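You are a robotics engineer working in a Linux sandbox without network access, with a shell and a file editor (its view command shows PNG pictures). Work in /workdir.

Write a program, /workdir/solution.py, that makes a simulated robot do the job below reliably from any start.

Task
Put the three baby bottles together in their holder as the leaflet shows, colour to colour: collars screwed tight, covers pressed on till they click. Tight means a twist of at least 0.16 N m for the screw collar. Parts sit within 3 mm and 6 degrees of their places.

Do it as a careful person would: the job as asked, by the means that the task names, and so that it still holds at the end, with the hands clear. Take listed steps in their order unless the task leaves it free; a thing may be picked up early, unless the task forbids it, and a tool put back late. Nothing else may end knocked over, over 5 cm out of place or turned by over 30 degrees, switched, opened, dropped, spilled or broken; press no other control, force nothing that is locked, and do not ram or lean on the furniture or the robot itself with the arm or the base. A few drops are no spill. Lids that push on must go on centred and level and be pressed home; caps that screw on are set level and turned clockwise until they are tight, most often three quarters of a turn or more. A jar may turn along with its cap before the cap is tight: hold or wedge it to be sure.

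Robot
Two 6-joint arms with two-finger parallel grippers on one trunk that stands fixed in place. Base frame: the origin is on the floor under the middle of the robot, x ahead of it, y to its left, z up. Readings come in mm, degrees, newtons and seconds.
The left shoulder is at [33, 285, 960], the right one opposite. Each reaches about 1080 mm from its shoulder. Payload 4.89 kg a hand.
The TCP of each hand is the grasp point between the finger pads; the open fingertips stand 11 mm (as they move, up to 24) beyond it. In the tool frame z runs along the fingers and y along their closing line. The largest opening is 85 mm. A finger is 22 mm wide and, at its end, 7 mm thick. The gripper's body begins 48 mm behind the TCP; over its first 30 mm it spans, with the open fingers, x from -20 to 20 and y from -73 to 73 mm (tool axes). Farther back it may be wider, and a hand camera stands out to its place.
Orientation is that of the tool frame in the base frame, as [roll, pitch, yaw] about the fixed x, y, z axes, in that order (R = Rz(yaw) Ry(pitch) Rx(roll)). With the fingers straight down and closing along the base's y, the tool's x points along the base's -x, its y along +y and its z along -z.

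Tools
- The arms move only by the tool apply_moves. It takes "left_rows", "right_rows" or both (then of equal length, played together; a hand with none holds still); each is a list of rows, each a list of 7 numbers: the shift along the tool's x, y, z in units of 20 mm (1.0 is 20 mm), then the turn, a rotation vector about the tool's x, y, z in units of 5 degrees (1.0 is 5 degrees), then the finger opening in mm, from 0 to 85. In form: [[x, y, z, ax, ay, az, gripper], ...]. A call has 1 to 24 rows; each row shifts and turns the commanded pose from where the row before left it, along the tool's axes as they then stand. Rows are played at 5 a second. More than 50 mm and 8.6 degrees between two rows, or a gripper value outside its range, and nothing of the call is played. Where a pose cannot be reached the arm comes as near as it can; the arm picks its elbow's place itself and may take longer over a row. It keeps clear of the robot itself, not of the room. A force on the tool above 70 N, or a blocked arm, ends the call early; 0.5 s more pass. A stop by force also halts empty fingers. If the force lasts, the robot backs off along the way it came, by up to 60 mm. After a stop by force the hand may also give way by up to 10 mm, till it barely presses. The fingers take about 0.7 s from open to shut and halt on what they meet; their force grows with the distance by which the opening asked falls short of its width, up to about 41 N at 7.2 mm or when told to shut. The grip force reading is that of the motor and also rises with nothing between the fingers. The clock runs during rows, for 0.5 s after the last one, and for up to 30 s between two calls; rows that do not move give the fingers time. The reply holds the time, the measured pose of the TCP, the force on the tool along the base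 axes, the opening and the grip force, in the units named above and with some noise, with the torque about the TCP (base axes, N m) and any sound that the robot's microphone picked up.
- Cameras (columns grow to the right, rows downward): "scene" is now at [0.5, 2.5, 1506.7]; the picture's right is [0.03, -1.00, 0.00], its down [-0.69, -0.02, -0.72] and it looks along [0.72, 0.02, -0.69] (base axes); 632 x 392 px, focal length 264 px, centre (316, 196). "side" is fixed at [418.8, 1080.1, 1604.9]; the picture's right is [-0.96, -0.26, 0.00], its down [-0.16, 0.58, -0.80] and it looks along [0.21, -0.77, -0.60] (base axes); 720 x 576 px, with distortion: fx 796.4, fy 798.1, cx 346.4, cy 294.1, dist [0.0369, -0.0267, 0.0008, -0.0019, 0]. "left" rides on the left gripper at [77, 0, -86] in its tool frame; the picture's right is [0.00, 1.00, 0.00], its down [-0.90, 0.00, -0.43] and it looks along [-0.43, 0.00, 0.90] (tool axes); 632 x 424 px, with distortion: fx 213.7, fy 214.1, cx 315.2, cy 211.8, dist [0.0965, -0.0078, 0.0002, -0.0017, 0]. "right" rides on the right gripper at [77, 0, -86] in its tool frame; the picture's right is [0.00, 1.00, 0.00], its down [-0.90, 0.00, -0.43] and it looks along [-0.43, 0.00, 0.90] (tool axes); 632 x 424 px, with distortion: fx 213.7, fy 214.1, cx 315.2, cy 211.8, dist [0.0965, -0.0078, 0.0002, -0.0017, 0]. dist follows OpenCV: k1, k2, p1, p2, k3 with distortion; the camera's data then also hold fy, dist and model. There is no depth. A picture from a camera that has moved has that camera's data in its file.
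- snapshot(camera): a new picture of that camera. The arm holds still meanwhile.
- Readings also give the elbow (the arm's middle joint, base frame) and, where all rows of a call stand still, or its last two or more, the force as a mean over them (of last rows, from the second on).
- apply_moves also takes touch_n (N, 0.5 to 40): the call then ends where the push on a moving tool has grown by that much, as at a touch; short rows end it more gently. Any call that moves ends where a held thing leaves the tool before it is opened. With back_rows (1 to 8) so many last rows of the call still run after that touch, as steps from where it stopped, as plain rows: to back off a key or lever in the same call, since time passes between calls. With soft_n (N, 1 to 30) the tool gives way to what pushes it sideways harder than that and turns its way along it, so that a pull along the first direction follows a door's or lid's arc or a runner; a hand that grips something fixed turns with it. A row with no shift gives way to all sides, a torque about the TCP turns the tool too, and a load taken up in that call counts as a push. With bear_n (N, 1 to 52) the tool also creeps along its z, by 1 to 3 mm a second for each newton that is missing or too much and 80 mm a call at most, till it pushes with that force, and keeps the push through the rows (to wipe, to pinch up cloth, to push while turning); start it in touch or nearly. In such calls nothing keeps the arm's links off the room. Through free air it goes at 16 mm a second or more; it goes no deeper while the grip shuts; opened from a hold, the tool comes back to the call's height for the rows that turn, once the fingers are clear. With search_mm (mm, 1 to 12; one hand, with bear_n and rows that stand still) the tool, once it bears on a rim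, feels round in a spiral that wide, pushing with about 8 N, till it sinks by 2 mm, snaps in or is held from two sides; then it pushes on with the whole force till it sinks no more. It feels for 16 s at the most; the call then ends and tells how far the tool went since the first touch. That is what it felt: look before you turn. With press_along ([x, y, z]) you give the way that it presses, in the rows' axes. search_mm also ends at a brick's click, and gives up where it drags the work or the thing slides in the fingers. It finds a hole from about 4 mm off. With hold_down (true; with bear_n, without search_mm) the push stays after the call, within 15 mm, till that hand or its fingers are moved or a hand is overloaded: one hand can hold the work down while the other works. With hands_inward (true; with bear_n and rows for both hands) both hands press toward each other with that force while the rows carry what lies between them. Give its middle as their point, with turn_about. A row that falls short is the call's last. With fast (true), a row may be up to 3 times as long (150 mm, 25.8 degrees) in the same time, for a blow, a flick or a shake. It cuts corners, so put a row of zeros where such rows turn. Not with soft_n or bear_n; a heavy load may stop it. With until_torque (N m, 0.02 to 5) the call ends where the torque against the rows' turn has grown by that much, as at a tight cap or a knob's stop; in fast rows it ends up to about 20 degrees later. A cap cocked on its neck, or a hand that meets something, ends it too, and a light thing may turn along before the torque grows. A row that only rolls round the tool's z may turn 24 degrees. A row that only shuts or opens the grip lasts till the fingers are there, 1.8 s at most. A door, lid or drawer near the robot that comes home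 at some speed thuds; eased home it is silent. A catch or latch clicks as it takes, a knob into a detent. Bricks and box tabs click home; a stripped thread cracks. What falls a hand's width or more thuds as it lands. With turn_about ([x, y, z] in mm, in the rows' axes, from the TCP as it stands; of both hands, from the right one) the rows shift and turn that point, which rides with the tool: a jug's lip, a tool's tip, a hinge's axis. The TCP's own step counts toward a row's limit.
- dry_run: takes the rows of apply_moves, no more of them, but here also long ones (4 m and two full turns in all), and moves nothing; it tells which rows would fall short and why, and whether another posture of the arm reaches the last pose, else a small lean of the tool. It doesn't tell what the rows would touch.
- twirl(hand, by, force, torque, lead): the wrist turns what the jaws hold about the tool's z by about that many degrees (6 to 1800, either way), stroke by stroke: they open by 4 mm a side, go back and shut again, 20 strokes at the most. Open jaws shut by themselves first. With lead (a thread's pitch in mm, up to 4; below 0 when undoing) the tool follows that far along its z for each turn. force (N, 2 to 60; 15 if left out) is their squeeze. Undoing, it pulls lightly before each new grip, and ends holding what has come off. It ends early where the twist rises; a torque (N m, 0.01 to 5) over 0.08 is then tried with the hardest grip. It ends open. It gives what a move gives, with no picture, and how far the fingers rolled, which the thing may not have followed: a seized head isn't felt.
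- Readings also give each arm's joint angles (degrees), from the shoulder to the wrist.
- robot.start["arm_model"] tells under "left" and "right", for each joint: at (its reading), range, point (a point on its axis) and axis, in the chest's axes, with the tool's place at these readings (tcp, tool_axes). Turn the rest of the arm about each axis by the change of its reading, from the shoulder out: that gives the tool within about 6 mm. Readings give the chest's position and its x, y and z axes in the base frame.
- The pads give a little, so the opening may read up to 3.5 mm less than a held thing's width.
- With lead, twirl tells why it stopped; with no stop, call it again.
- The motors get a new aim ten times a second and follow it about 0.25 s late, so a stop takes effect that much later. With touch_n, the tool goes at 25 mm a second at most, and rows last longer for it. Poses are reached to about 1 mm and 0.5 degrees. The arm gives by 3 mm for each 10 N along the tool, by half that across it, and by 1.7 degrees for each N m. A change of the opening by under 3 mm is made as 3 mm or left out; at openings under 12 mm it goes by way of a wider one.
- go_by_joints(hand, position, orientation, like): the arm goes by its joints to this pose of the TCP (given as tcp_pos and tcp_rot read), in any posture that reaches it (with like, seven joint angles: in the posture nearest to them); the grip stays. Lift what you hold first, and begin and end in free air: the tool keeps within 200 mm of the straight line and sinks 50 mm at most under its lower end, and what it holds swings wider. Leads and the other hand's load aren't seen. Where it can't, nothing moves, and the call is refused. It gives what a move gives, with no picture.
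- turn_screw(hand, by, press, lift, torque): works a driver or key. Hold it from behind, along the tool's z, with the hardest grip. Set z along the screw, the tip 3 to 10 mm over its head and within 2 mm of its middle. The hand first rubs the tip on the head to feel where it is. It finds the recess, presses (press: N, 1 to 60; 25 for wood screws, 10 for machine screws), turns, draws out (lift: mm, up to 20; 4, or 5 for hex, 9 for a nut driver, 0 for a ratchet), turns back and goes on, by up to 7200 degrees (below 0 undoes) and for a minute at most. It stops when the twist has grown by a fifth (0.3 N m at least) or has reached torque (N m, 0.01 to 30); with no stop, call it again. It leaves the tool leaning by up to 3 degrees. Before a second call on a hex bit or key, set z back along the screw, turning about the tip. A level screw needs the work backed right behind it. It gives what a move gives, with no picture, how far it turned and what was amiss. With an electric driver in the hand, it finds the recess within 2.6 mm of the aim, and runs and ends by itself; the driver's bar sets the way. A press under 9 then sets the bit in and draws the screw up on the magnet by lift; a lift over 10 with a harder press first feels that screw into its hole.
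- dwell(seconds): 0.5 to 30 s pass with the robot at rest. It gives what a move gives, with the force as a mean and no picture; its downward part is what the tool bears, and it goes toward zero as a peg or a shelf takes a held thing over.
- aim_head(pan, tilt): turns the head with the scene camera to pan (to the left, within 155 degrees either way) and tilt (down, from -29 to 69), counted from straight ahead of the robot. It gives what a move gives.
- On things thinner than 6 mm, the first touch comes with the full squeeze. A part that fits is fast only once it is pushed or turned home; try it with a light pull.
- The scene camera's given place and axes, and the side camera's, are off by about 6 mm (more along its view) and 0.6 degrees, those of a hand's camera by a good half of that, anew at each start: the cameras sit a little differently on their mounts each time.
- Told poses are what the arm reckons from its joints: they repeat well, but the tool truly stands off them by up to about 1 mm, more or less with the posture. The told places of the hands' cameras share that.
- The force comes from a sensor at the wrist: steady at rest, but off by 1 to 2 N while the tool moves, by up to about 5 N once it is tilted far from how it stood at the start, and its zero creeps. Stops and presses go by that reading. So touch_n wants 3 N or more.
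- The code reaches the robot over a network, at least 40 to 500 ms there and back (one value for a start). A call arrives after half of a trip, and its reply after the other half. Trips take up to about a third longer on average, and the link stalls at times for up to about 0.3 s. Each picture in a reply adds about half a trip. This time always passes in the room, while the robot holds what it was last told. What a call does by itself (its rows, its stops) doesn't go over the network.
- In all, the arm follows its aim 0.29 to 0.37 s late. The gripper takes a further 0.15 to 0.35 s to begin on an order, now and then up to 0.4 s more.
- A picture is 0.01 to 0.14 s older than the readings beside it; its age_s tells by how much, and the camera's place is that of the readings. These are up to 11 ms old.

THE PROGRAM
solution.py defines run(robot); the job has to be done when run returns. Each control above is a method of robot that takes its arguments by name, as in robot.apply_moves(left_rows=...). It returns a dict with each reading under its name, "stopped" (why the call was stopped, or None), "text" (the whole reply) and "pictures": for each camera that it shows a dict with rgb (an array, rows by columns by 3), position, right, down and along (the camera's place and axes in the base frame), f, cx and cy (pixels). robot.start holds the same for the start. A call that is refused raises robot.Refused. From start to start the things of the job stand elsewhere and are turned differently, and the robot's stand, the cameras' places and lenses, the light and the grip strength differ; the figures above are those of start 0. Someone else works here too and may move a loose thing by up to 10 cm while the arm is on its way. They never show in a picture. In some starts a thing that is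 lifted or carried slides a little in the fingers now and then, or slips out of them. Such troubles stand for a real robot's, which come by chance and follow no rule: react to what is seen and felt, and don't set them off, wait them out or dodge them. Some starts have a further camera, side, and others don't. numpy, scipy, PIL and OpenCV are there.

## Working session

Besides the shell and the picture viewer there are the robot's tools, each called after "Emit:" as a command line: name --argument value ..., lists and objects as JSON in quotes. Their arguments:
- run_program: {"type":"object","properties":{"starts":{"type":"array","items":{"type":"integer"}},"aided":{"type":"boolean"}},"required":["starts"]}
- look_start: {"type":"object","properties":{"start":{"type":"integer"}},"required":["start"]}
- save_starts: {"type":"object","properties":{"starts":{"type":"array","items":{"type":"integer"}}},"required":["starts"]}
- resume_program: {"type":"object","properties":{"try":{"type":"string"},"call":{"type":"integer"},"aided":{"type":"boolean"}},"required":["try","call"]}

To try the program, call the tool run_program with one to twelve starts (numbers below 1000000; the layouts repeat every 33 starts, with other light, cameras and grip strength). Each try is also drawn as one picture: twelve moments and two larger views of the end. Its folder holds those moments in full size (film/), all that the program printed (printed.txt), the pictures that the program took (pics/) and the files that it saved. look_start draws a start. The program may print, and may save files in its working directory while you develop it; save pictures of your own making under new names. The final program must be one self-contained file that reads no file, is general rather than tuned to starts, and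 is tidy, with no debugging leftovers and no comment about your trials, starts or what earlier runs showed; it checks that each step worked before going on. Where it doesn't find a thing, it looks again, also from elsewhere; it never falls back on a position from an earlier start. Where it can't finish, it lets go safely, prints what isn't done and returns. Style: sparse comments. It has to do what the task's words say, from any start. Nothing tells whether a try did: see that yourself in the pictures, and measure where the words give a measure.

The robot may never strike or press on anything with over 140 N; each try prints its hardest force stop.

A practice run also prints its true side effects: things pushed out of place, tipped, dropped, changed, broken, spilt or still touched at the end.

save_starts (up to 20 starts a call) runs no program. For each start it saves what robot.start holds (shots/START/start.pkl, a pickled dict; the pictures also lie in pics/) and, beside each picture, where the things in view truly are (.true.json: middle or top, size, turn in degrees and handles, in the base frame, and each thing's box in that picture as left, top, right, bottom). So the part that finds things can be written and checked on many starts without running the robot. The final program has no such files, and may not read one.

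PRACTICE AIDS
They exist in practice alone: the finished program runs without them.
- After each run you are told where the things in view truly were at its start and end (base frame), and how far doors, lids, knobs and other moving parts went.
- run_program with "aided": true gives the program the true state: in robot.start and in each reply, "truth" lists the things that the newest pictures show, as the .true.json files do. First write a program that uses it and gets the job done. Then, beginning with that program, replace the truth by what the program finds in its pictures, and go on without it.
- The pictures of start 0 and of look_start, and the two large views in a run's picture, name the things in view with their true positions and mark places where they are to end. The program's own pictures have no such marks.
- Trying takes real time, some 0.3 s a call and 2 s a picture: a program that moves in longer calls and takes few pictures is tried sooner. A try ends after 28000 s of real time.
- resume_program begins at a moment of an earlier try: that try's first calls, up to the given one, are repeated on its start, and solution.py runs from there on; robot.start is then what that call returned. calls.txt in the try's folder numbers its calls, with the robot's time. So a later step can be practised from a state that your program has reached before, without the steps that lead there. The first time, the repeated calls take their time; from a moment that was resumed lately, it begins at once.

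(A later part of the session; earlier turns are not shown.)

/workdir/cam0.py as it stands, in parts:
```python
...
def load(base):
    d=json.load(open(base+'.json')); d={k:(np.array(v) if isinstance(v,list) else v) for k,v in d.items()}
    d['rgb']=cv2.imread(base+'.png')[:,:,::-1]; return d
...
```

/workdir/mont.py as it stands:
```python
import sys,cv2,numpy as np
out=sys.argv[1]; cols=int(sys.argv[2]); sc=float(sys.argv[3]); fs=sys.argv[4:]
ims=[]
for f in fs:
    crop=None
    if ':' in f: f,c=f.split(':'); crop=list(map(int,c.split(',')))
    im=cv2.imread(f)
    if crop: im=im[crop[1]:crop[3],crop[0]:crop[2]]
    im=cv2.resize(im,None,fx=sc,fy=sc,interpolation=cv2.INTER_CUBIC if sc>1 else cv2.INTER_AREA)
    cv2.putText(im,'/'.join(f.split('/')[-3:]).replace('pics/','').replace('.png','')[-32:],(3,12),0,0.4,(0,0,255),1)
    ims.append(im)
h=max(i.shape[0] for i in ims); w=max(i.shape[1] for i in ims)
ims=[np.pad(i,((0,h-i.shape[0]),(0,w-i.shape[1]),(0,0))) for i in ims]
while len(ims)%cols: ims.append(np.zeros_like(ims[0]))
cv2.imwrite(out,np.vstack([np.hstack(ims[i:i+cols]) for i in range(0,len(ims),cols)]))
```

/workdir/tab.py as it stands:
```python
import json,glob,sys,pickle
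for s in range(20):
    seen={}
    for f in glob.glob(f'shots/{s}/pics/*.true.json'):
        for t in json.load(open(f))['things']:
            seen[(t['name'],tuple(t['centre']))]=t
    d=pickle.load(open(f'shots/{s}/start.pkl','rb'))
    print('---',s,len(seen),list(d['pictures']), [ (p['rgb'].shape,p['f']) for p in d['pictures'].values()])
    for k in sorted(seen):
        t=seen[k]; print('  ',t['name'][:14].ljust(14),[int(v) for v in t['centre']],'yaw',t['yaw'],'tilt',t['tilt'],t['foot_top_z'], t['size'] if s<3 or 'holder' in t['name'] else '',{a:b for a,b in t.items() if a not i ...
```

```bash
cd /workdir && python tab.py 2>/dev/null | head -80; cat src/e4.py; cat src/e5.py
```

```text
--- 0 16 ['scene', 'right', 'left', 'side'] [((392, 632, 3), 264.5), ((424, 632, 3), 213.7), ((424, 632, 3), 213.7), ((576, 720, 3), 796.4)]
   bottle holder  [812, 64, 755] yaw 23.0 tilt 0 [740.0, 770.0] [256.0, 88.0, 30.0] 
   feeding bottle [619, 246, 799] yaw -159.0 tilt 0 [748.0, 850.0] [52.0, 52.0, 102.0] 
   feeding bottle [867, 418, 799] yaw -167.0 tilt 0 [748.0, 850.0] [52.0, 52.0, 102.0] 
   feeding bottle [889, 336, 799] yaw -180.0 tilt 0 [748.0, 850.0] [52.0, 52.0, 102.0] 
   rubber teat    [585, -248, 760] yaw 86.0 tilt 0 [740.0, 780.0] [38.0, 38.0, 40.0] 
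   rubber teat    [700, -395, 768] yaw 100.0 tilt 0 [748.0, 788.0] [38.0, 38.0, 40.0] 
   rubber teat    [811, -168, 768] yaw -153.0 tilt 0 [748.0, 788.0] [38.0, 38.0, 40.0] 
   screw collar   [595, -326, 755] yaw 162.0 tilt 14 [738.0, 773.0] [49.0, 49.0, 20.0] 
   screw collar   [616, -148, 756] yaw -114.0 tilt 16 [738.0, 774.0] [49.0, 49.0, 20.0] 
   screw collar   [855, -432, 750] yaw 104.0 tilt 0 [740.0, 759.0] [49.0, 49.0, 20.0] 
   teat cover     [628, 410, 771] yaw 92.0 tilt 0 [748.0, 794.0] [50.0, 50.0, 46.0] 
   teat cover     [713, 200, 771] yaw 167.0 tilt 0 [748.0, 794.0] [50.0, 50.0, 46.0] 
   teat cover     [720, 335, 771] yaw 61.0 tilt 0 [748.0, 794.0] [50.0, 50.0, 46.0] 
   vent tube      [739, -157, 756] yaw -168.0 tilt 84 [729.0, 783.0] [38.0, 38.0, 84.0] 
   vent tube      [935, -375, 782] yaw 19.0 tilt 0 [740.0, 824.0] [38.0, 38.0, 84.0] 
   vent tube      [942, -209, 782] yaw -106.0 tilt 0 [740.0, 824.0] [38.0, 38.0, 84.0] 
--- 1 16 ['scene', 'right', 'left', 'side'] [((392, 632, 3), 245.8), ((424, 632, 3), 213.7), ((424, 632, 3), 213.7), ((576, 720, 3), 796.4)]
   bottle holder  [729, 101, 755] yaw -76.0 tilt 0 [740.0, 770.0] [256.0, 88.0, 30.0] 
   feeding bottle [740, 400, 799] yaw -89.0 tilt 0 [748.0, 850.0] [52.0, 52.0, 102.0] 
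   feeding bottle [751, 503, 799] yaw -3.0 tilt 0 [748.0, 850.0] [52.0, 52.0, 102.0] 
   feeding bottle [769, 300, 799] yaw -31.0 tilt 0 [748.0, 850.0] [52.0, 52.0, 102.0] 
   rubber teat    [569, -99, 768] yaw 54.0 tilt 0 [748.0, 788.0] [38.0, 38.0, 40.0] 
   rubber teat    [658, -262, 768] yaw 21.0 tilt 0 [748.0, 788.0] [38.0, 38.0, 40.0] 
   rubber teat    [854, -192, 760] yaw -163.0 tilt 0 [740.0, 780.0] [38.0, 38.0, 40.0] 
   screw collar   [480, -304, 750] yaw 97.0 tilt 0 [740.0, 759.0] [49.0, 49.0, 20.0] 
   screw collar   [503, -105, 755] yaw -90.0 tilt 14 [738.0, 773.0] [49.0, 49.0, 20.0] 
   screw collar   [568, -385, 750] yaw 111.0 tilt 0 [740.0, 759.0] [49.0, 49.0, 20.0] 
   teat cover     [512, 252, 767] yaw -146.0 tilt 11 [738.0, 796.0] [50.0, 50.0, 46.0] 
   teat cover     [619, 387, 771] yaw -153.0 tilt 0 [748.0, 794.0] [50.0, 50.0, 46.0] 
   teat cover     [627, 495, 771] yaw 118.0 tilt 0 [748.0, 794.0] [50.0, 50.0, 46.0] 
   vent tube      [658, -81, 757] yaw -13.0 tilt 70 [721.0, 792.0] [38.0, 38.0, 84.0] 
   vent tube      [739, -209, 761] yaw 161.0 tilt 77 [728.0, 793.0] [38.0, 38.0, 84.0] 
   vent tube      [834, -344, 782] yaw 114.0 tilt 0 [740.0, 824.0] [38.0, 38.0, 84.0] 
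--- 2 16 ['scene', 'right', 'left', 'side'] [((392, 632, 3), 249.2), ((424, 632, 3), 213.7), ((424, 632, 3), 213.7), ((576, 720, 3), 608.3)]
   bottle holder  [797, 68, 755] yaw 27.0 tilt 0 [740.0, 770.0] [256.0, 88.0, 30.0] 
   feeding bottle [773, 351, 799] yaw -164.0 tilt 0 [748.0, 850.0] [52.0, 52.0, 102.0] 
   feeding bottle [853, 603, 766] yaw -174.0 tilt 90 [729.0, 803.0] [52.0, 52.0, 102.0] 
   feeding bottle [890, 272, 799] yaw -168.0 tilt 0 [748.0, 850.0] [52.0, 52.0, 102.0] 
   rubber teat    [609, -313, 768] yaw -33.0 tilt 0 [748.0, 788.0] [38.0, 38.0, 40.0] 
   rubber teat    [730, -384, 760] yaw -82.0 tilt 0 [740.0, 780.0] [38.0, 38.0, 40.0] 
   rubber teat    [755, -118, 768] yaw -136.0 tilt 0 [748.0, 788.0] [38.0, 38.0, 40.0] 
   screw collar   [682, -98, 758] yaw -113.0 tilt 0 [748.0, 767.0] [49.0, 49.0, 20.0] 
   screw collar   [706, -242, 758] yaw -91.0 tilt 0 [748.0, 767.0] [49.0, 49.0, 20.0] 
   screw collar   [842, -383, 750] yaw -59.0 tilt 0 [740.0, 759.0] [49.0, 49.0, 20.0] 
   teat cover     [613, 493, 768] yaw -43.0 tilt 14 [739.0, 797.0] [50.0, 50.0, 46.0] 
   teat cover     [690, 260, 771] yaw -74.0 tilt 0 [748.0, 794.0] [50.0, 50.0, 46.0] 
   teat cover     [764, 473, 771] yaw -16.0 tilt 0 [748.0, 794.0] [50.0, 50.0, 46.0] 
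   vent tube      [829, -237, 761] yaw -169.0 tilt 77 [729.0, 793.0] [38.0, 38.0, 84.0] 
   vent tube      [898, -116, 759] yaw 12.0 tilt 75 [727.0, 792.0] [38.0, 38.0, 84.0] 
   vent tube      [946, -267, 753] yaw -165.0 tilt 77 [718.0, 788.0] [38.0, 38.0, 84.0] 
--- 3 16 ['scene', 'right', 'left', 'side'] [((392, 632, 3), 306.1), ((424, 632, 3), 213.7), ((424, 632, 3), 213.7), ((576, 720, 3), 796.4)]
   bottle holder  [690, 77, 755] yaw 157.0 tilt 0 [740.0, 770.0] [256.0, 88.0, 30.0] 
   feeding bottle [640, 508, 799] yaw -86.0 tilt 0 [748.0, 850.0]  
   feeding bottle [736, 293, 799] yaw 88.0 tilt 0 [748.0, 850.0]  
   feeding bottle [771, 446, 799] yaw -116.0 tilt 0 [748.0, 850.0]  
   rubber teat    [662, -101, 768] yaw -17.0 tilt 0 [748.0, 788.0]  
   rubber teat    [738, -234, 768] yaw 73.0 tilt 0 [748.0, 788.0]  
   rubber teat    [823, -380, 760] yaw -89.0 tilt 0 [740.0, 780.0]  
   screw collar   [553, -106, 758] yaw 154.0 tilt 0 [748.0, 767.0]  
   screw collar   [576, -380, 750] yaw -15.0 tilt 0 [740.0, 759.0]  
   screw collar   [839, -311, 755] yaw -2.0 tilt 12 [740.0, 770.0]  
   teat cover     [540, 398, 771] yaw -89.0 tilt 0 [748.0, 794.0]  
   teat cover     [572, 515, 771] yaw 86.0 tilt 0 [748.0, 794.0]  
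   teat cover     [637, 288, 771] yaw 106.0 tilt 0 [748.0, 794.0]  
   vent tube      [485, -198, 782] yaw 19.0 tilt 0 [740.0, 824.0]  
   vent tube      [789, -87, 757] yaw 50.0 tilt 70 [725.0, 790.0]  
   vent tube      [841, -223, 782] yaw -18.0 tilt 0 [740.0, 824.0]  
--- 4 16 ['scene', 'right', 'left', 'side'] [((392, 632, 3), 318.2), ((424, 632, 3), 213.7), ((424, 632, 3), 213.7), ((576, 720, 3), 575.0)]
   bottle holder  [714, 30, 755] yaw 180.0 tilt 0 [740.0, 770.0] [256.0, 88.0, 30.0] 
   feeding bottle [517, 380, 799] yaw -57.0 tilt 0 [748.0, 850.0]  
   feeding bottle [704, 355, 799] yaw 60.0 tilt 0 [748.0, 850.0]  
   feeding bottle [712, 236, 799] yaw 45.0 tilt 0 [748.0, 850.0]  
   rubber teat    [568, -266, 768] yaw 153.0 tilt 0 [748.0, 788.0]  
   rubber teat    [702, -160, 768] yaw 129.0 tilt 0 [748.0, 788.0]  
   rubber teat    [848, -290, 764] yaw -25.0 tilt 13 [739.0, 789.0]  
   screw collar   [494, -367, 755] yaw -81.0 tilt 12 [739.0, 770.0]  
   screw collar   [514, -148, 758] yaw -169.0 tilt 0 [748.0, 767.0]  
   screw collar   [840, -222, 755] yaw 82.0 tilt 13 [739.0, 771.0]  
   teat cover     [564, 235, 771] yaw -62.0 tilt 0 [748.0, 794.0]  
def run(robot):
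    x = X(robot)
    V=[((640,330,1030),0,0),((690,240,1000),-70,0),((620,200,960),-10,10),((640,440,980),70,0),((740,330,1030),150,0),((720,330,1030),70,0),((830,300,1040),10,10)]
    for p,yaw,t in V:
        both(x,((p[0],p[1]+30,p[2]),down(-yaw,t)),((p[0],-p[1]+60,p[2]),down(yaw,t)))
        if p[0]!=720: look(x,'left'); look(x,'right')
    x.save()
def still(x,h): x.grip(h,x.g[h],3)
def go(x,h,p,R,tag='',via=None):
    if via:
        q,_=x.pose(h); x.move(h,[q[0],q[1],via]); x.move(h,[p[0],p[1],via],R)
    x.move(h,p,R); still(x,h); look(x,h,tag)
def run(robot):
    x = X(robot); h='right'
    x.move('left',[560,480,1050],DOWN)
    for c,z in (((595,-326),800),((585,-248),805),((616,-148),805),((700,-395),815),((739,-157),830)):
        go(x,h,[c[0]+25,c[1],z],down(0),via=870)
        go(x,h,[c[0],c[1]+25,z+10],down(90),via=870)
        go(x,h,[c[0],c[1]-25,z+10],down(-90),via=870)
    for c in ((595,-326),(585,-248),(616,-148)): go(x,h,[c[0]-5,c[1],805],down(0,50),via=870)
    go(x,h,[700,-390,815],down(80,45),via=870)
    go(x,h,[930,-375,845],down(20,45),via=900)
    go(x,h,[860,-250,860],down(0,20),via=900)
    go(x,h,[740,30,810],down(60,40),via=900)
    go(x,h,[740,20,830],down(0,10),via=900)
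    go(x,h,[720,0,830],down(90,0),via=900)
    go(x,h,[690,190,830],down(70,40),via=900)
    go(x,h,[600,225,875],down(60,45),via=920)
    go(x,h,[560,246,830],down(20,45),via=920)
    go(x,h,[600,180,900],down(40,15),via=920)
    x.move(h,[500,-100,1000],down(90,30))
    x.move('left',[600,170,950],down(90)); 
    x.move(h,[600,-30,1020],down(90,65)); 
    for g in (85,50,20):
        x.grip('left',g); still(x,h); look(x,h,'front'); x.log[-1]['other']=(x.last['left_tcp_pos'],x.last['left_tcp_rot'],x.last['left_width']); look(x,'left','fing')
    x.grip('left',0); still(x,h); look(x,'left','fing'); x.grip('left',50)
    x.move('left',[600,170,950],down(0)); still(x,h); look(x,h,'side'); x.log[-1]['other']=(x.last['left_tcp_pos'],x.last['left_tcp_rot'],x.last['left_width'])
    x.move('left',[600,200,950],down(-90)); still(x,h); look(x,h,'back'); x.log[-1]['other']=(x.last['left_tcp_pos'],x.last['left_tcp_rot'],x.last['left_width'])
    x.save()
```

```bash
cd /workdir && ls runs/012_start0 runs/012_start0/pics | head -70; python - <<'E'
import pickle,numpy as np
L=pickle.load(open('runs/012_start0/log.pkl','rb'))
for i,p in enumerate(L): print(i,p['hand'],p['tag'],p['tcp'],p['rot'],p['width'])
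print(L[0].keys()); print(L[0]['truth'])
E
```

```text
runs/012_start0:
calls.txt
film
film.png
log.pkl
pics
printed.txt
solution.py

runs/012_start0/pics:
000_left.json
000_left.png
000_right.json
000_right.png
000_scene.json
000_scene.png
000_side.json
000_side.png
007_right.json
007_right.png
013_right.json
013_right.png
019_right.json
019_right.png
025_right.json
025_right.png
031_right.json
031_right.png
037_right.json
037_right.png
043_right.json
043_right.png
049_right.json
049_right.png
055_right.json
055_right.png
061_right.json
061_right.png
067_right.json
067_right.png
073_right.json
073_right.png
079_right.json
079_right.png
085_right.json
085_right.png
091_right.json
091_right.png
097_right.json
097_right.png
103_right.json
103_right.png
108_right.json
108_right.png
114_right.json
114_right.png
120_right.json
120_right.png
125_right.json
125_right.png
131_right.json
131_right.png
137_right.json
137_right.png
143_right.json
143_right.png
148_right.json
148_right.png
154_right.json
154_right.png
0 right  [620.2, -325.7, 799.5] [180.0, 0.0, -180.0] 85.3
1 right  [595.3, -301.0, 811.0] [-179.9, 0.0, -90.1] 85.3
2 right  [594.2, -351.1, 809.9] [-179.6, 0.3, 89.9] 85.3
3 right  [610.5, -248.8, 804.9] [-179.7, 0.0, -180.0] 85.3
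4 right  [584.5, -222.3, 815.2] [-180.0, 0.4, -89.8] 85.3
5 right  [585.0, -245.4, 869.5] [179.6, 0.1, -0.4] 85.3
6 right  [640.8, -147.9, 805.0] [179.9, 0.0, -179.9] 85.3
7 right  [615.5, -123.8, 814.9] [180.0, 0.0, -90.0] 85.3
8 right  [615.6, -173.3, 815.0] [-180.0, 0.1, 90.0] 85.3
9 right  [724.9, -394.5, 814.6] [-180.0, -0.2, -179.9] 85.3
10 right  [700.0, -370.7, 825.2] [-179.6, 0.1, -90.2] 85.3
11 right  [700.1, -419.8, 824.9] [-179.8, -0.2, 89.9] 85.3
12 right  [764.0, -157.0, 830.3] [179.7, 0.1, -179.9] 85.3
13 right  [738.9, -132.0, 840.5] [179.9, -0.3, -90.2] 85.3
14 right  [739.1, -182.3, 840.5] [179.7, -0.1, 90.1] 85.3
15 right  [589.1, -326.1, 804.1] [179.8, 50.1, 179.9] 85.3
16 right  [579.3, -247.7, 805.0] [179.5, 49.9, 179.8] 85.3
17 right  [611.0, -148.4, 805.2] [-179.9, 50.2, 180.0] 85.3
18 right  [700.4, -390.1, 815.0] [180.0, 45.1, -100.0] 85.3
19 right  [929.9, -375.1, 844.5] [-179.4, 45.1, -159.5] 85.3
20 right  [859.7, -249.9, 859.3] [179.5, 19.9, 179.7] 85.3
21 right  [740.0, 29.1, 810.4] [-180.0, 40.3, -119.8] 85.3
22 right  [739.3, 19.7, 830.5] [179.7, 10.1, -179.9] 85.3
23 right  [719.3, 0.2, 830.3] [-179.9, -0.2, -89.9] 85.3
24 right  [691.0, 190.2, 829.3] [179.9, 40.1, -110.2] 85.3
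25 right  [600.3, 224.9, 874.8] [179.5, 45.1, -120.2] 85.3
26 right  [559.7, 245.1, 829.8] [-179.3, 44.8, -159.5] 85.3
27 right  [600.2, 180.4, 900.3] [179.9, 15.0, -139.9] 85.3
28 right front [600.4, -30.2, 1020.0] [179.6, 65.2, -90.3] 85.3
29 left fing [600.2, 170.4, 949.5] [-179.8, -0.1, -90.3] 85.3
30 right front [600.3, -30.3, 1020.0] [179.6, 65.2, -90.3] 85.3
31 left fing [600.2, 170.4, 949.5] [-179.8, -0.1, -90.3] 50.4
32 right front [600.3, -30.3, 1020.0] [179.6, 65.2, -90.3] 85.3
33 left fing [600.2, 170.4, 949.5] [-179.8, -0.1, -90.3] 20.4
34 left fing [600.1, 170.4, 949.5] [-179.8, -0.1, -90.3] 0.0
35 right side [600.3, -30.3, 1020.0] [179.6, 65.2, -90.3] 85.3
36 right back [600.3, -30.3, 1020.0] [179.6, 65.2, -90.3] 85.3
dict_keys(['position', 'right', 'down', 'along', 'f', 'cx', 'cy', 'fy', 'dist', 'model', 'age_s', 'rgb', 'hand', 'tag', 'tcp', 'rot', 'width', 'q', 'truth'])
[{'name': 'bottle holder', 'centre': [812.0, 64.0, 755.0], 'size': [256.0, 88.0, 30.0], 'yaw': 23.0, 'tilt': 0, 'foot_top_z': [740.0, 770.0]}, {'name': 'feeding bottle', 'centre': [889.0, 336.0, 799.0], 'size': [52.0, 52.0, 102.0], 'yaw': -180.0, 'tilt': 0, 'foot_top_z': [748.0, 850.0]}, {'name': 'vent tube', 'centre': [739.0, -157.0, 756.0], 'size': [38.0, 38.0, 84.0], 'yaw': -168.0, 'tilt': 84, 'foot_top_z': [729.0, 783.0]}, {'name': 'rubber teat', 'centre': [811.0, -168.0, 768.0], 'size': [38.0, 38.0, 40.0], 'yaw': -153.0, 'tilt': 0, 'foot_top_z': [748.0, 788.0]}, {'name': 'feeding bottle', 'centre': [619.0, 246.0, 799.0], 'size': [52.0, 52.0, 102.0], 'yaw': -159.0, 'tilt': 0, 'foot_top_z': [748.0, 850.0]}, {'name': 'vent tube', 'centre': [942.0, -209.0, 782.0], 'size': [38.0, 38.0, 84.0], 'yaw': -106.0, 'tilt': 0, 'foot_top_z': [740.0, 824.0]}, {'name': 'rubber teat', 'centre': [585.0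, -248.0, 760.0], 'size': [38.0, 38.0, 40.0], 'yaw': 86.0, 'tilt': 0, 'foot_top_z': [740.0, 780.0]}, {'name': 'feeding bottle', 'centre': [867.0, 418.0, 799.0], 'size': [52.0, 52.0, 102.0], 'yaw': -167.0, 'tilt': 0, 'foot_top_z': [748.0, 850.0]}, {'name': 'vent tube', 'centre': [935.0, -375.0, 782.0], 'size': [38.0, 38.0, 84.0], 'yaw': 19.0, 'tilt': 0, 'foot_top_z': [740.0, 824.0]}, {'name': 'rubber teat', 'centre': [700.0, -395.0, 768.0], 'size': [38.0, 38.0, 40.0], 'yaw': 100.0, 'tilt': 0, 'foot_top_z': [748.0, 788.0]}, {'name': 'screw collar', 'centre': [595.0, -326.0, 755.0], 'size': [49.0, 49.0, 20.0], 'yaw': 162.0, 'tilt': 14, 'foot_top_z': [738.0, 773.0]}, {'name': 'teat cover', 'centre': [713.0, 200.0, 771.0], 'size': [50.0, 50.0, 46.0], 'yaw': 167.0, 'tilt': 0, 'foot_top_z': [748.0, 794.0]}, {'name': 'screw collar', 'centre': [616.0, -148.0, 756.0], 'size': [49.0, 49.0, 20.0], 'yaw': -114.0, 'tilt': 16, 'foot_top_z': [738.0, 774.0]}, {'name': 'teat cover', 'centre': [628.0, 410.0, 771.0], 'size': [50.0, 50.0, 46.0], 'yaw': 92.0, 'tilt': 0, 'foot_top_z': [748.0, 794.0]}, {'name': 'screw collar', 'centre': [855.0, -432.0, 750.0], 'size': [49.0, 49.0, 20.0], 'yaw': 104.0, 'tilt': 0, 'foot_top_z': [740.0, 759.0]}, {'name': 'teat cover', 'centre': [720.0, 335.0, 771.0], 'size': [50.0, 50.0, 46.0], 'yaw': 61.0, 'tilt': 0, 'foot_top_z': [748.0, 794.0]}]
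```

View /workdir/start0/pics/000_scene.png

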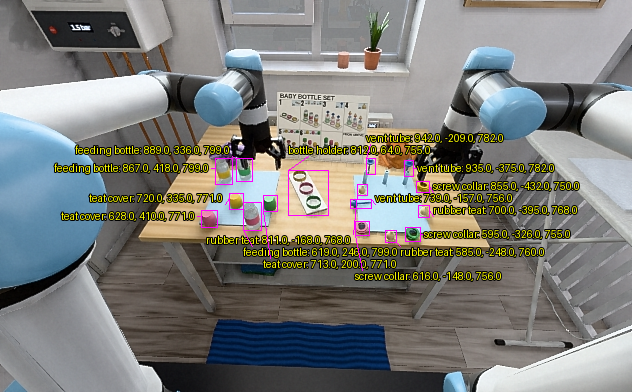

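```bash
cd /workdir && mkdir -p v && python - <<'E'
import pickle,cv2,numpy as np
L=pickle.load(open('runs/012_start0/log.pkl','rb'))
import os
os.makedirs('v/c',exist_ok=True)
for i,p in enumerate(L): cv2.imwrite(f'v/c/{i}.png',p['rgb'][:,:,::-1])
E
python mont.py v/a.png 3 1 v/c/0.png v/c/3.png v/c/12.png v/c/15.png v/c/16.png v/c/19.png v/c/21.png v/c/24.png v/c/26.png
```

```text
(no output)
```

View /workdir/v/a.png

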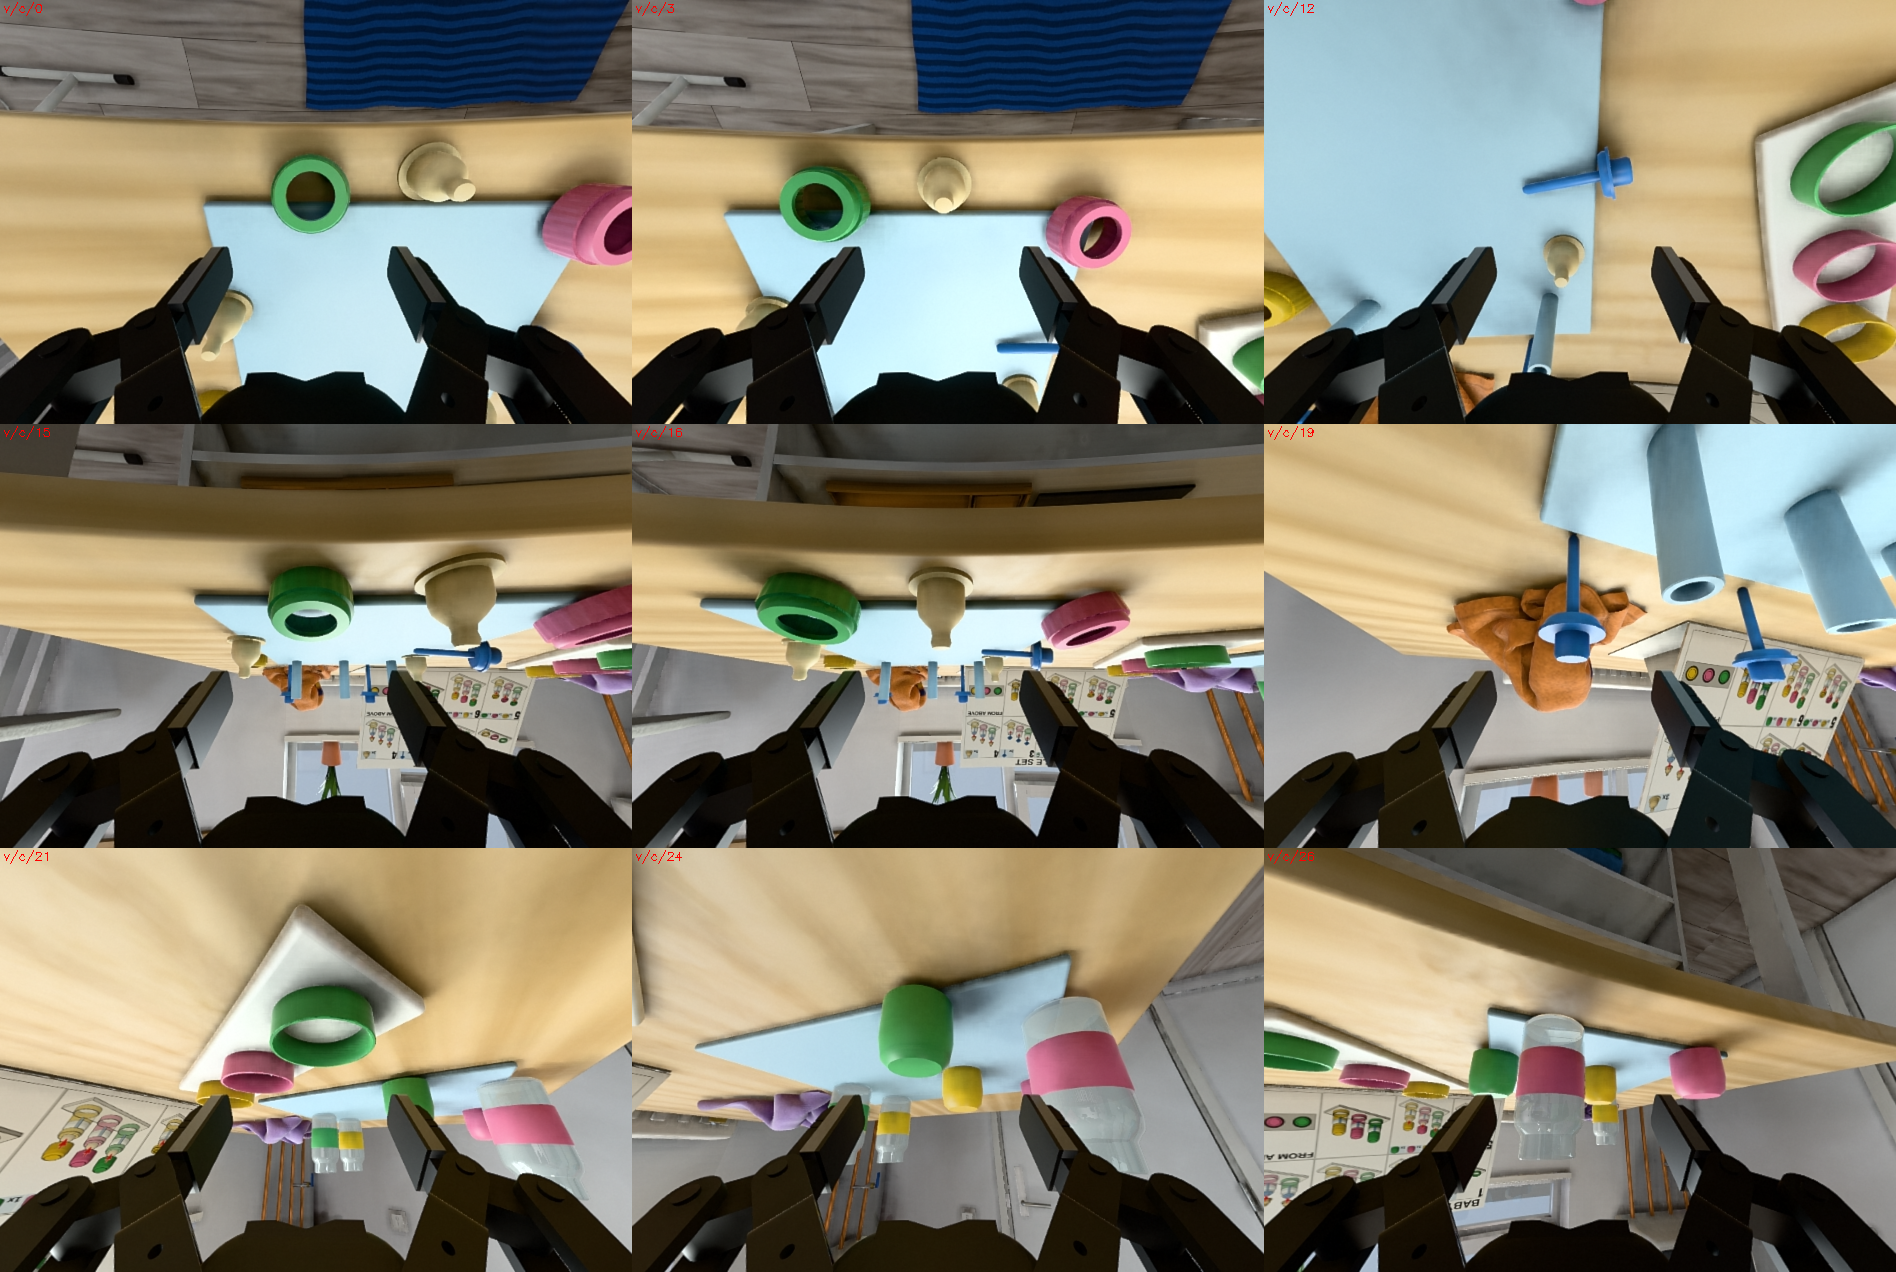

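```bash
cd /workdir && python mont.py v/a.png 4 3.2 v/c/15.png:245,115,385,235 v/c/15.png:390,110,530,230 v/c/16.png:105,120,245,240 v/c/16.png:240,115,380,235 v/c/19.png:240,130,380,250 v/c/19.png:430,150,570,270 v/c/12.png:245,115,385,235 v/c/24.png:215,120,355,240 v/c/21.png:255,115,395,235 v/c/0.png:240,135,380,255 v/c/26.png:220,150,360,270 v/c/26.png:220,210,360,330; python - <<'E'
import pickle
s=pickle.load(open('/workdir/shots/0/start.pkl','rb'))
print(s.keys())
for h in ('left','right'):
    m=s['arm_model'][h]; print(h,type(m))
    print(m)
E
```

```text
dict_keys(['stopped', 'text', 'time_s', 'left_tcp_pos', 'left_tcp_rot', 'left_force', 'left_moment', 'left_width', 'left_grasp_force', 'left_joint angles', 'left_elbow', 'right_tcp_pos', 'right_tcp_rot', 'right_force', 'right_moment', 'right_width', 'right_grasp_force', 'right_joint angles', 'right_elbow', 'chest position', 'chest axes', 'head pan, tilt', 'pictures', 'arm_model'])
left <class 'dict'>
{'at': [11.14, 14.17, 0.0, 90.1, 104.25, 89.99, 11.13], 'range': [[-170.0, 170.0], [-95.0, 112.0], [0.0, 0.0], [2.0, 164.0], [-66.0, 273.0], [-170.0, 170.0], [-175.0, 175.0]], 'point': [[60.0, 420.0, 0.0], [33.3, 284.6, 0.0], [33.3, 284.6, 0.0], [160.7, 393.0, 412.1], [533.5, 319.7, 315.5], [508.9, 195.0, 315.5], [607.0, 175.7, 215.4]], 'axis': [[0.0, 0.0, -1.0], [0.1932, 0.9812, 0.0], [0.0, 0.0, 0.0], [0.1932, 0.9812, 0.0], [-0.1932, -0.9812, 0.0], [0.9812, -0.1932, -0.0002], [0.0003, 0.0001, 1.0]], 'slides': [False, False, False, False, False, False, False], 'tcp': [607.0, 175.7, 73.4], 'tool_axes': [[-1.0, 0.0002, 0.0003], [0.0002, 1.0, -0.0001], [-0.0003, -0.0001, -1.0]]}
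right <class 'dict'>
{'at': [-2.06, -1.87, 0.0, 103.64, 101.79, 89.99, -2.06], 'range': [[-170.0, 170.0], [-95.0, 112.0], [0.0, 0.0], [2.0, 164.0], [-66.0, 273.0], [-170.0, 170.0], [-175.0, 175.0]], 'point': [[60.0, -420.0, 0.0], [65.0, -282.1, 0.0], [65.0, -282.1, 0.0], [46.4, -412.5, 424.8], [429.9, -426.3, 344.8], [434.5, -299.4, 344.8], [534.4, -302.9, 244.8]], 'axis': [[0.0, 0.0, 1.0], [0.0359, 0.9994, 0.0], [0.0, 0.0, 0.0], [0.0359, 0.9994, 0.0], [-0.0359, -0.9994, 0.0], [-0.9994, 0.0359, -0.0002], [0.0003, 0.0002, -1.0]], 'slides': [False, False, False, False, False, False, False], 'tcp': [534.5, -302.9, 102.8], 'tool_axes': [[-1.0, 0.0, -0.0003], [0.0, 1.0, 0.0002], [0.0003, 0.0002, -1.0]]}
```

View /workdir/v/a.png

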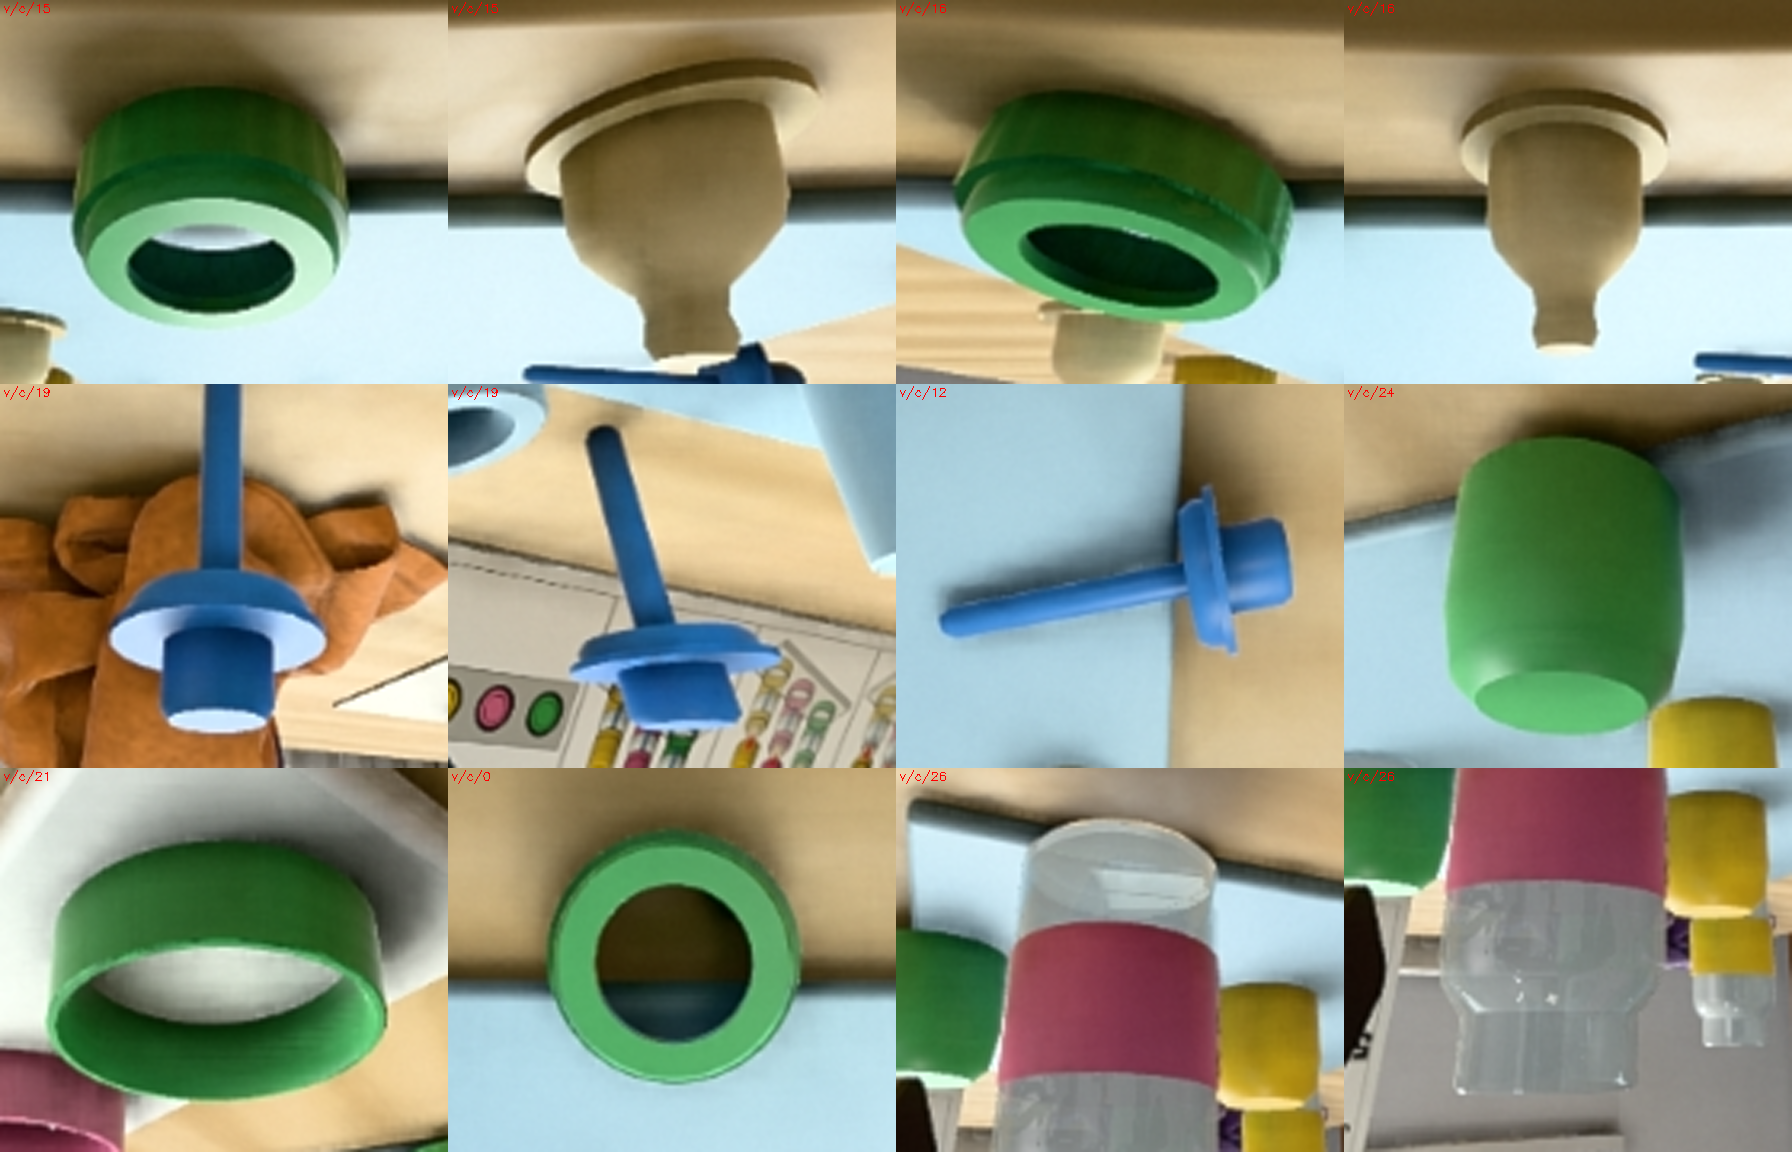

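```bash
mkdir -p /workdir/parts && cd /workdir && cat > parts/p0_head.py <<'E'
"""Assembles three baby bottles in their holder: bottles, vent tubes, teats, collars, covers.

Lengths are in mm, angles in degrees, forces in N. Places are in the robot's base frame.
"""
import cv2
import numpy as np
from scipy import ndimage
from scipy.spatial.transform import Rotation

HANDS = ('left', 'right')
COLOURS = ('green', 'pink', 'yellow')
UP = np.array([0.0, 0.0, 1.0])
norm = np.linalg.norm


def unit(v):
    return v / np.maximum(norm(v, axis=-1, keepdims=True), 1e-9)


def turn(rotvec):
    return Rotation.from_rotvec(np.radians(rotvec)).as_matrix()


def turn_of(R):
    return np.degrees(Rotation.from_matrix(R).as_rotvec())


def angle_between(a, b):
    return float(np.degrees(np.arccos(np.clip(unit(a) @ unit(b), -1, 1))))


def heading(azimuth, tilt=90.0):
    """The direction that leans from the vertical by tilt, toward azimuth."""
    a, t = np.radians(azimuth), np.radians(tilt)
    return np.array([np.cos(a) * np.sin(t), np.sin(a) * np.sin(t), np.cos(t)])


def frame_about(axis):
    x, y, z = axis
    first = unit(np.array([z, 0.0, -x]) if abs(y) < 0.9 else np.array([0.0, z, -y]))
    a, b, c = first
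    return np.array([first, [y * c - z * b, z * a - x * c, x * b - y * a], axis]).T

E
cat > parts/p1_shapes.py <<'E'

# ---------------------------------------------------------------- shapes

class Shape:
    """A solid of revolution, from its counter-clockwise outline of (radius, height) corners."""
    CELL = 0.25

    def __init__(self, outline):
        self.corner = np.array(outline, float)
        self.step = np.roll(self.corner, -1, 0) - self.corner
        self.normal = unit(self.step[:, ::-1] * [1, -1])
        before = np.roll(self.normal, 1, 0)
        bend = np.arctan2(before[:, 0] * self.normal[:, 1] - before[:, 1] * self.normal[:, 0],
                          (before * self.normal).sum(1))
        self.convex = (bend > 0) & (self.corner[:, 0] > 0)
        self.sharp = self.convex & (bend > 0.8)
        self.bisector = before + self.normal
        self.radius, self.top = self.corner.max(0)
        self.foot = self.corner[:, 1].min()
        self.reach = np.arange(0.9, np.hypot(2 * self.radius, self.top - self.foot), 1.3)
        solid = np.zeros((int(self.top / self.CELL) + 8, int(self.radius / self.CELL) + 8), np.uint8)
        cv2.fillPoly(solid, [np.int32((self.corner / self.CELL + [0, 3]) * 16)], 1, shift=4)
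        self.solid = cv2.erode(solid, np.ones((3, 3), np.uint8)) > 0

    def blocks(self, points, ways):
        """Which of the rays, given in the shape's own frame, pass through it."""
        p = points[:, None].astype(np.float32) + ways[:, None].astype(np.float32) * self.reach[:, None].astype(np.float32)
        rows = np.clip(p[..., 2] / self.CELL + 3.5, 0, self.solid.shape[0] - 1).astype(int)
        cols = np.minimum(np.hypot(p[..., 0], p[..., 1]) / self.CELL + 0.5, self.solid.shape[1] - 1).astype(int)
        return self.solid[rows, cols].any(1)

    def edges(self, eye, spacing):
        """The edges seen from eye: points, tangents, outward normals, and whether they are on the outline."""
        r, z = self.corner.T
        nr, nz = self.normal.T
        rho, phi0 = max(np.hypot(eye[0], eye[1]), 1e-6), np.arctan2(eye[1], eye[0])
        count = np.clip(2 * np.pi * r / spacing, 6, 72).astype(int) * self.convex
        i = np.repeat(np.arange(len(r)), count)
        phi = (np.arange(len(i)) - np.repeat(np.cumsum(count) - count, count) + 0.5) * 2 * np.pi / count[i]
        dr, dz = rho * np.cos(phi) - r[i], eye[2] - z[i]
        front, front_before = nr[i] * dr + nz[i] * dz > 0, nr[i - 1] * dr + nz[i - 1] * dz > 0
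        keep = (front != front_before) | (front & self.sharp[i])
        i, phi, crease = i[keep], phi[keep], (front & front_before)[keep]

        limb = (r - nz * (eye[2] - z) / np.where(abs(nr) > 1e-6, nr, 1e-6)) / rho
        count = np.round(norm(self.step, axis=1) / spacing).astype(int) * ((abs(limb) < 0.98) & (nr > 0) & (r > 0))
        j = np.repeat(np.arange(len(r)), count)
        share = np.tile((np.arange(len(j)) - np.repeat(np.cumsum(count) - count, count) + 0.5) / count[j], 2)
        phi = np.concatenate([phi, np.arccos(limb[j]), -np.arccos(limb[j])]) + phi0
        j = np.tile(j, 2)

        c, s = np.cos(phi), np.sin(phi)

        def swept(rz):
            return np.stack([rz[:, 0] * c, rz[:, 0] * s, rz[:, 1]], 1)

        points = swept(np.vstack([self.corner[i], self.corner[j] + self.step[j] * share[:, None]]))
        outward = swept(np.vstack([self.bisector[i], self.normal[j]]))
        tangent = swept(np.vstack([np.zeros((len(i), 2)), self.step[j]]))
        tangent[:len(i), 0], tangent[:len(i), 1] = -s[:len(i)], c[:len(i)]
        way = unit(eye - points)
        seen = ~self.blocks(points, way)
        outline = ~np.concatenate([crease, np.zeros(len(j), bool)]) & ~self.blocks(points, -way)
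        self.dev = (np.concatenate([i, j])[seen], np.concatenate([np.zeros(len(i)), share])[seen])  # DEV
        return points[seen], tangent[seen], outward[seen], outline[seen]

E
cat > shapes0.py <<'E'
OUT = dict(
 band=[(25.6,28),(26.2,28),(26.2,60),(25.6,60)],
 bottle=[(0,0),(24,0),(26,2),(26,76),(20.5,84),(20.5,102),(17.5,102),(17.5,84),(0,84)],
 vent=[(0,0),(2.5,0),(3.5,2),(3.5,62),(14.5,62),(16.8,68),(19,68),(19,70),(10,70),(10,82),(8.5,84),(0,84)],
 teat=[(11,0),(19,0),(19,2.5),(14,2.5),(14,16),(12,21),(5.5,30),(5.5,34),(6,37),(5,40),(0,40),(0,18),(11,16)],
 collar=[(21.5,0),(24.5,0),(24.5,13.5),(22.5,13.5),(22.5,19.5),(15,19.5),(15,17),(21.5,17)],
 cover=[(23,0),(25,0),(25,22),(22,40),(17,46),(0,46),(0,43),(20,38),(23,22)],
 ring=[(27.5,0),(29.5,0),(29.5,18),(27.5,18)],
 peg=[(4.8,0),(8,0),(8,66),(4.8,66)],
)
E
python - <<'E'
import pickle,numpy as np,cv2
# colour maps on a few survey pictures
L=pickle.load(open('/workdir/runs/011_start4/log.pkl','rb'))
ims=[]
for p in L[1::2][:6]:
    ims.append(p['rgb'][:,:,::-1])
L=pickle.load(open('/workdir/runs/011_start2/log.pkl','rb'))
for p in L[0::2][:6]:
    ims.append(p['rgb'][:,:,::-1])
cv2.imwrite('/workdir/v/a.png',np.vstack([np.hstack(ims[i:i+3]) for i in range(0,12,3)]))
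E
```

```text
(no output)
```

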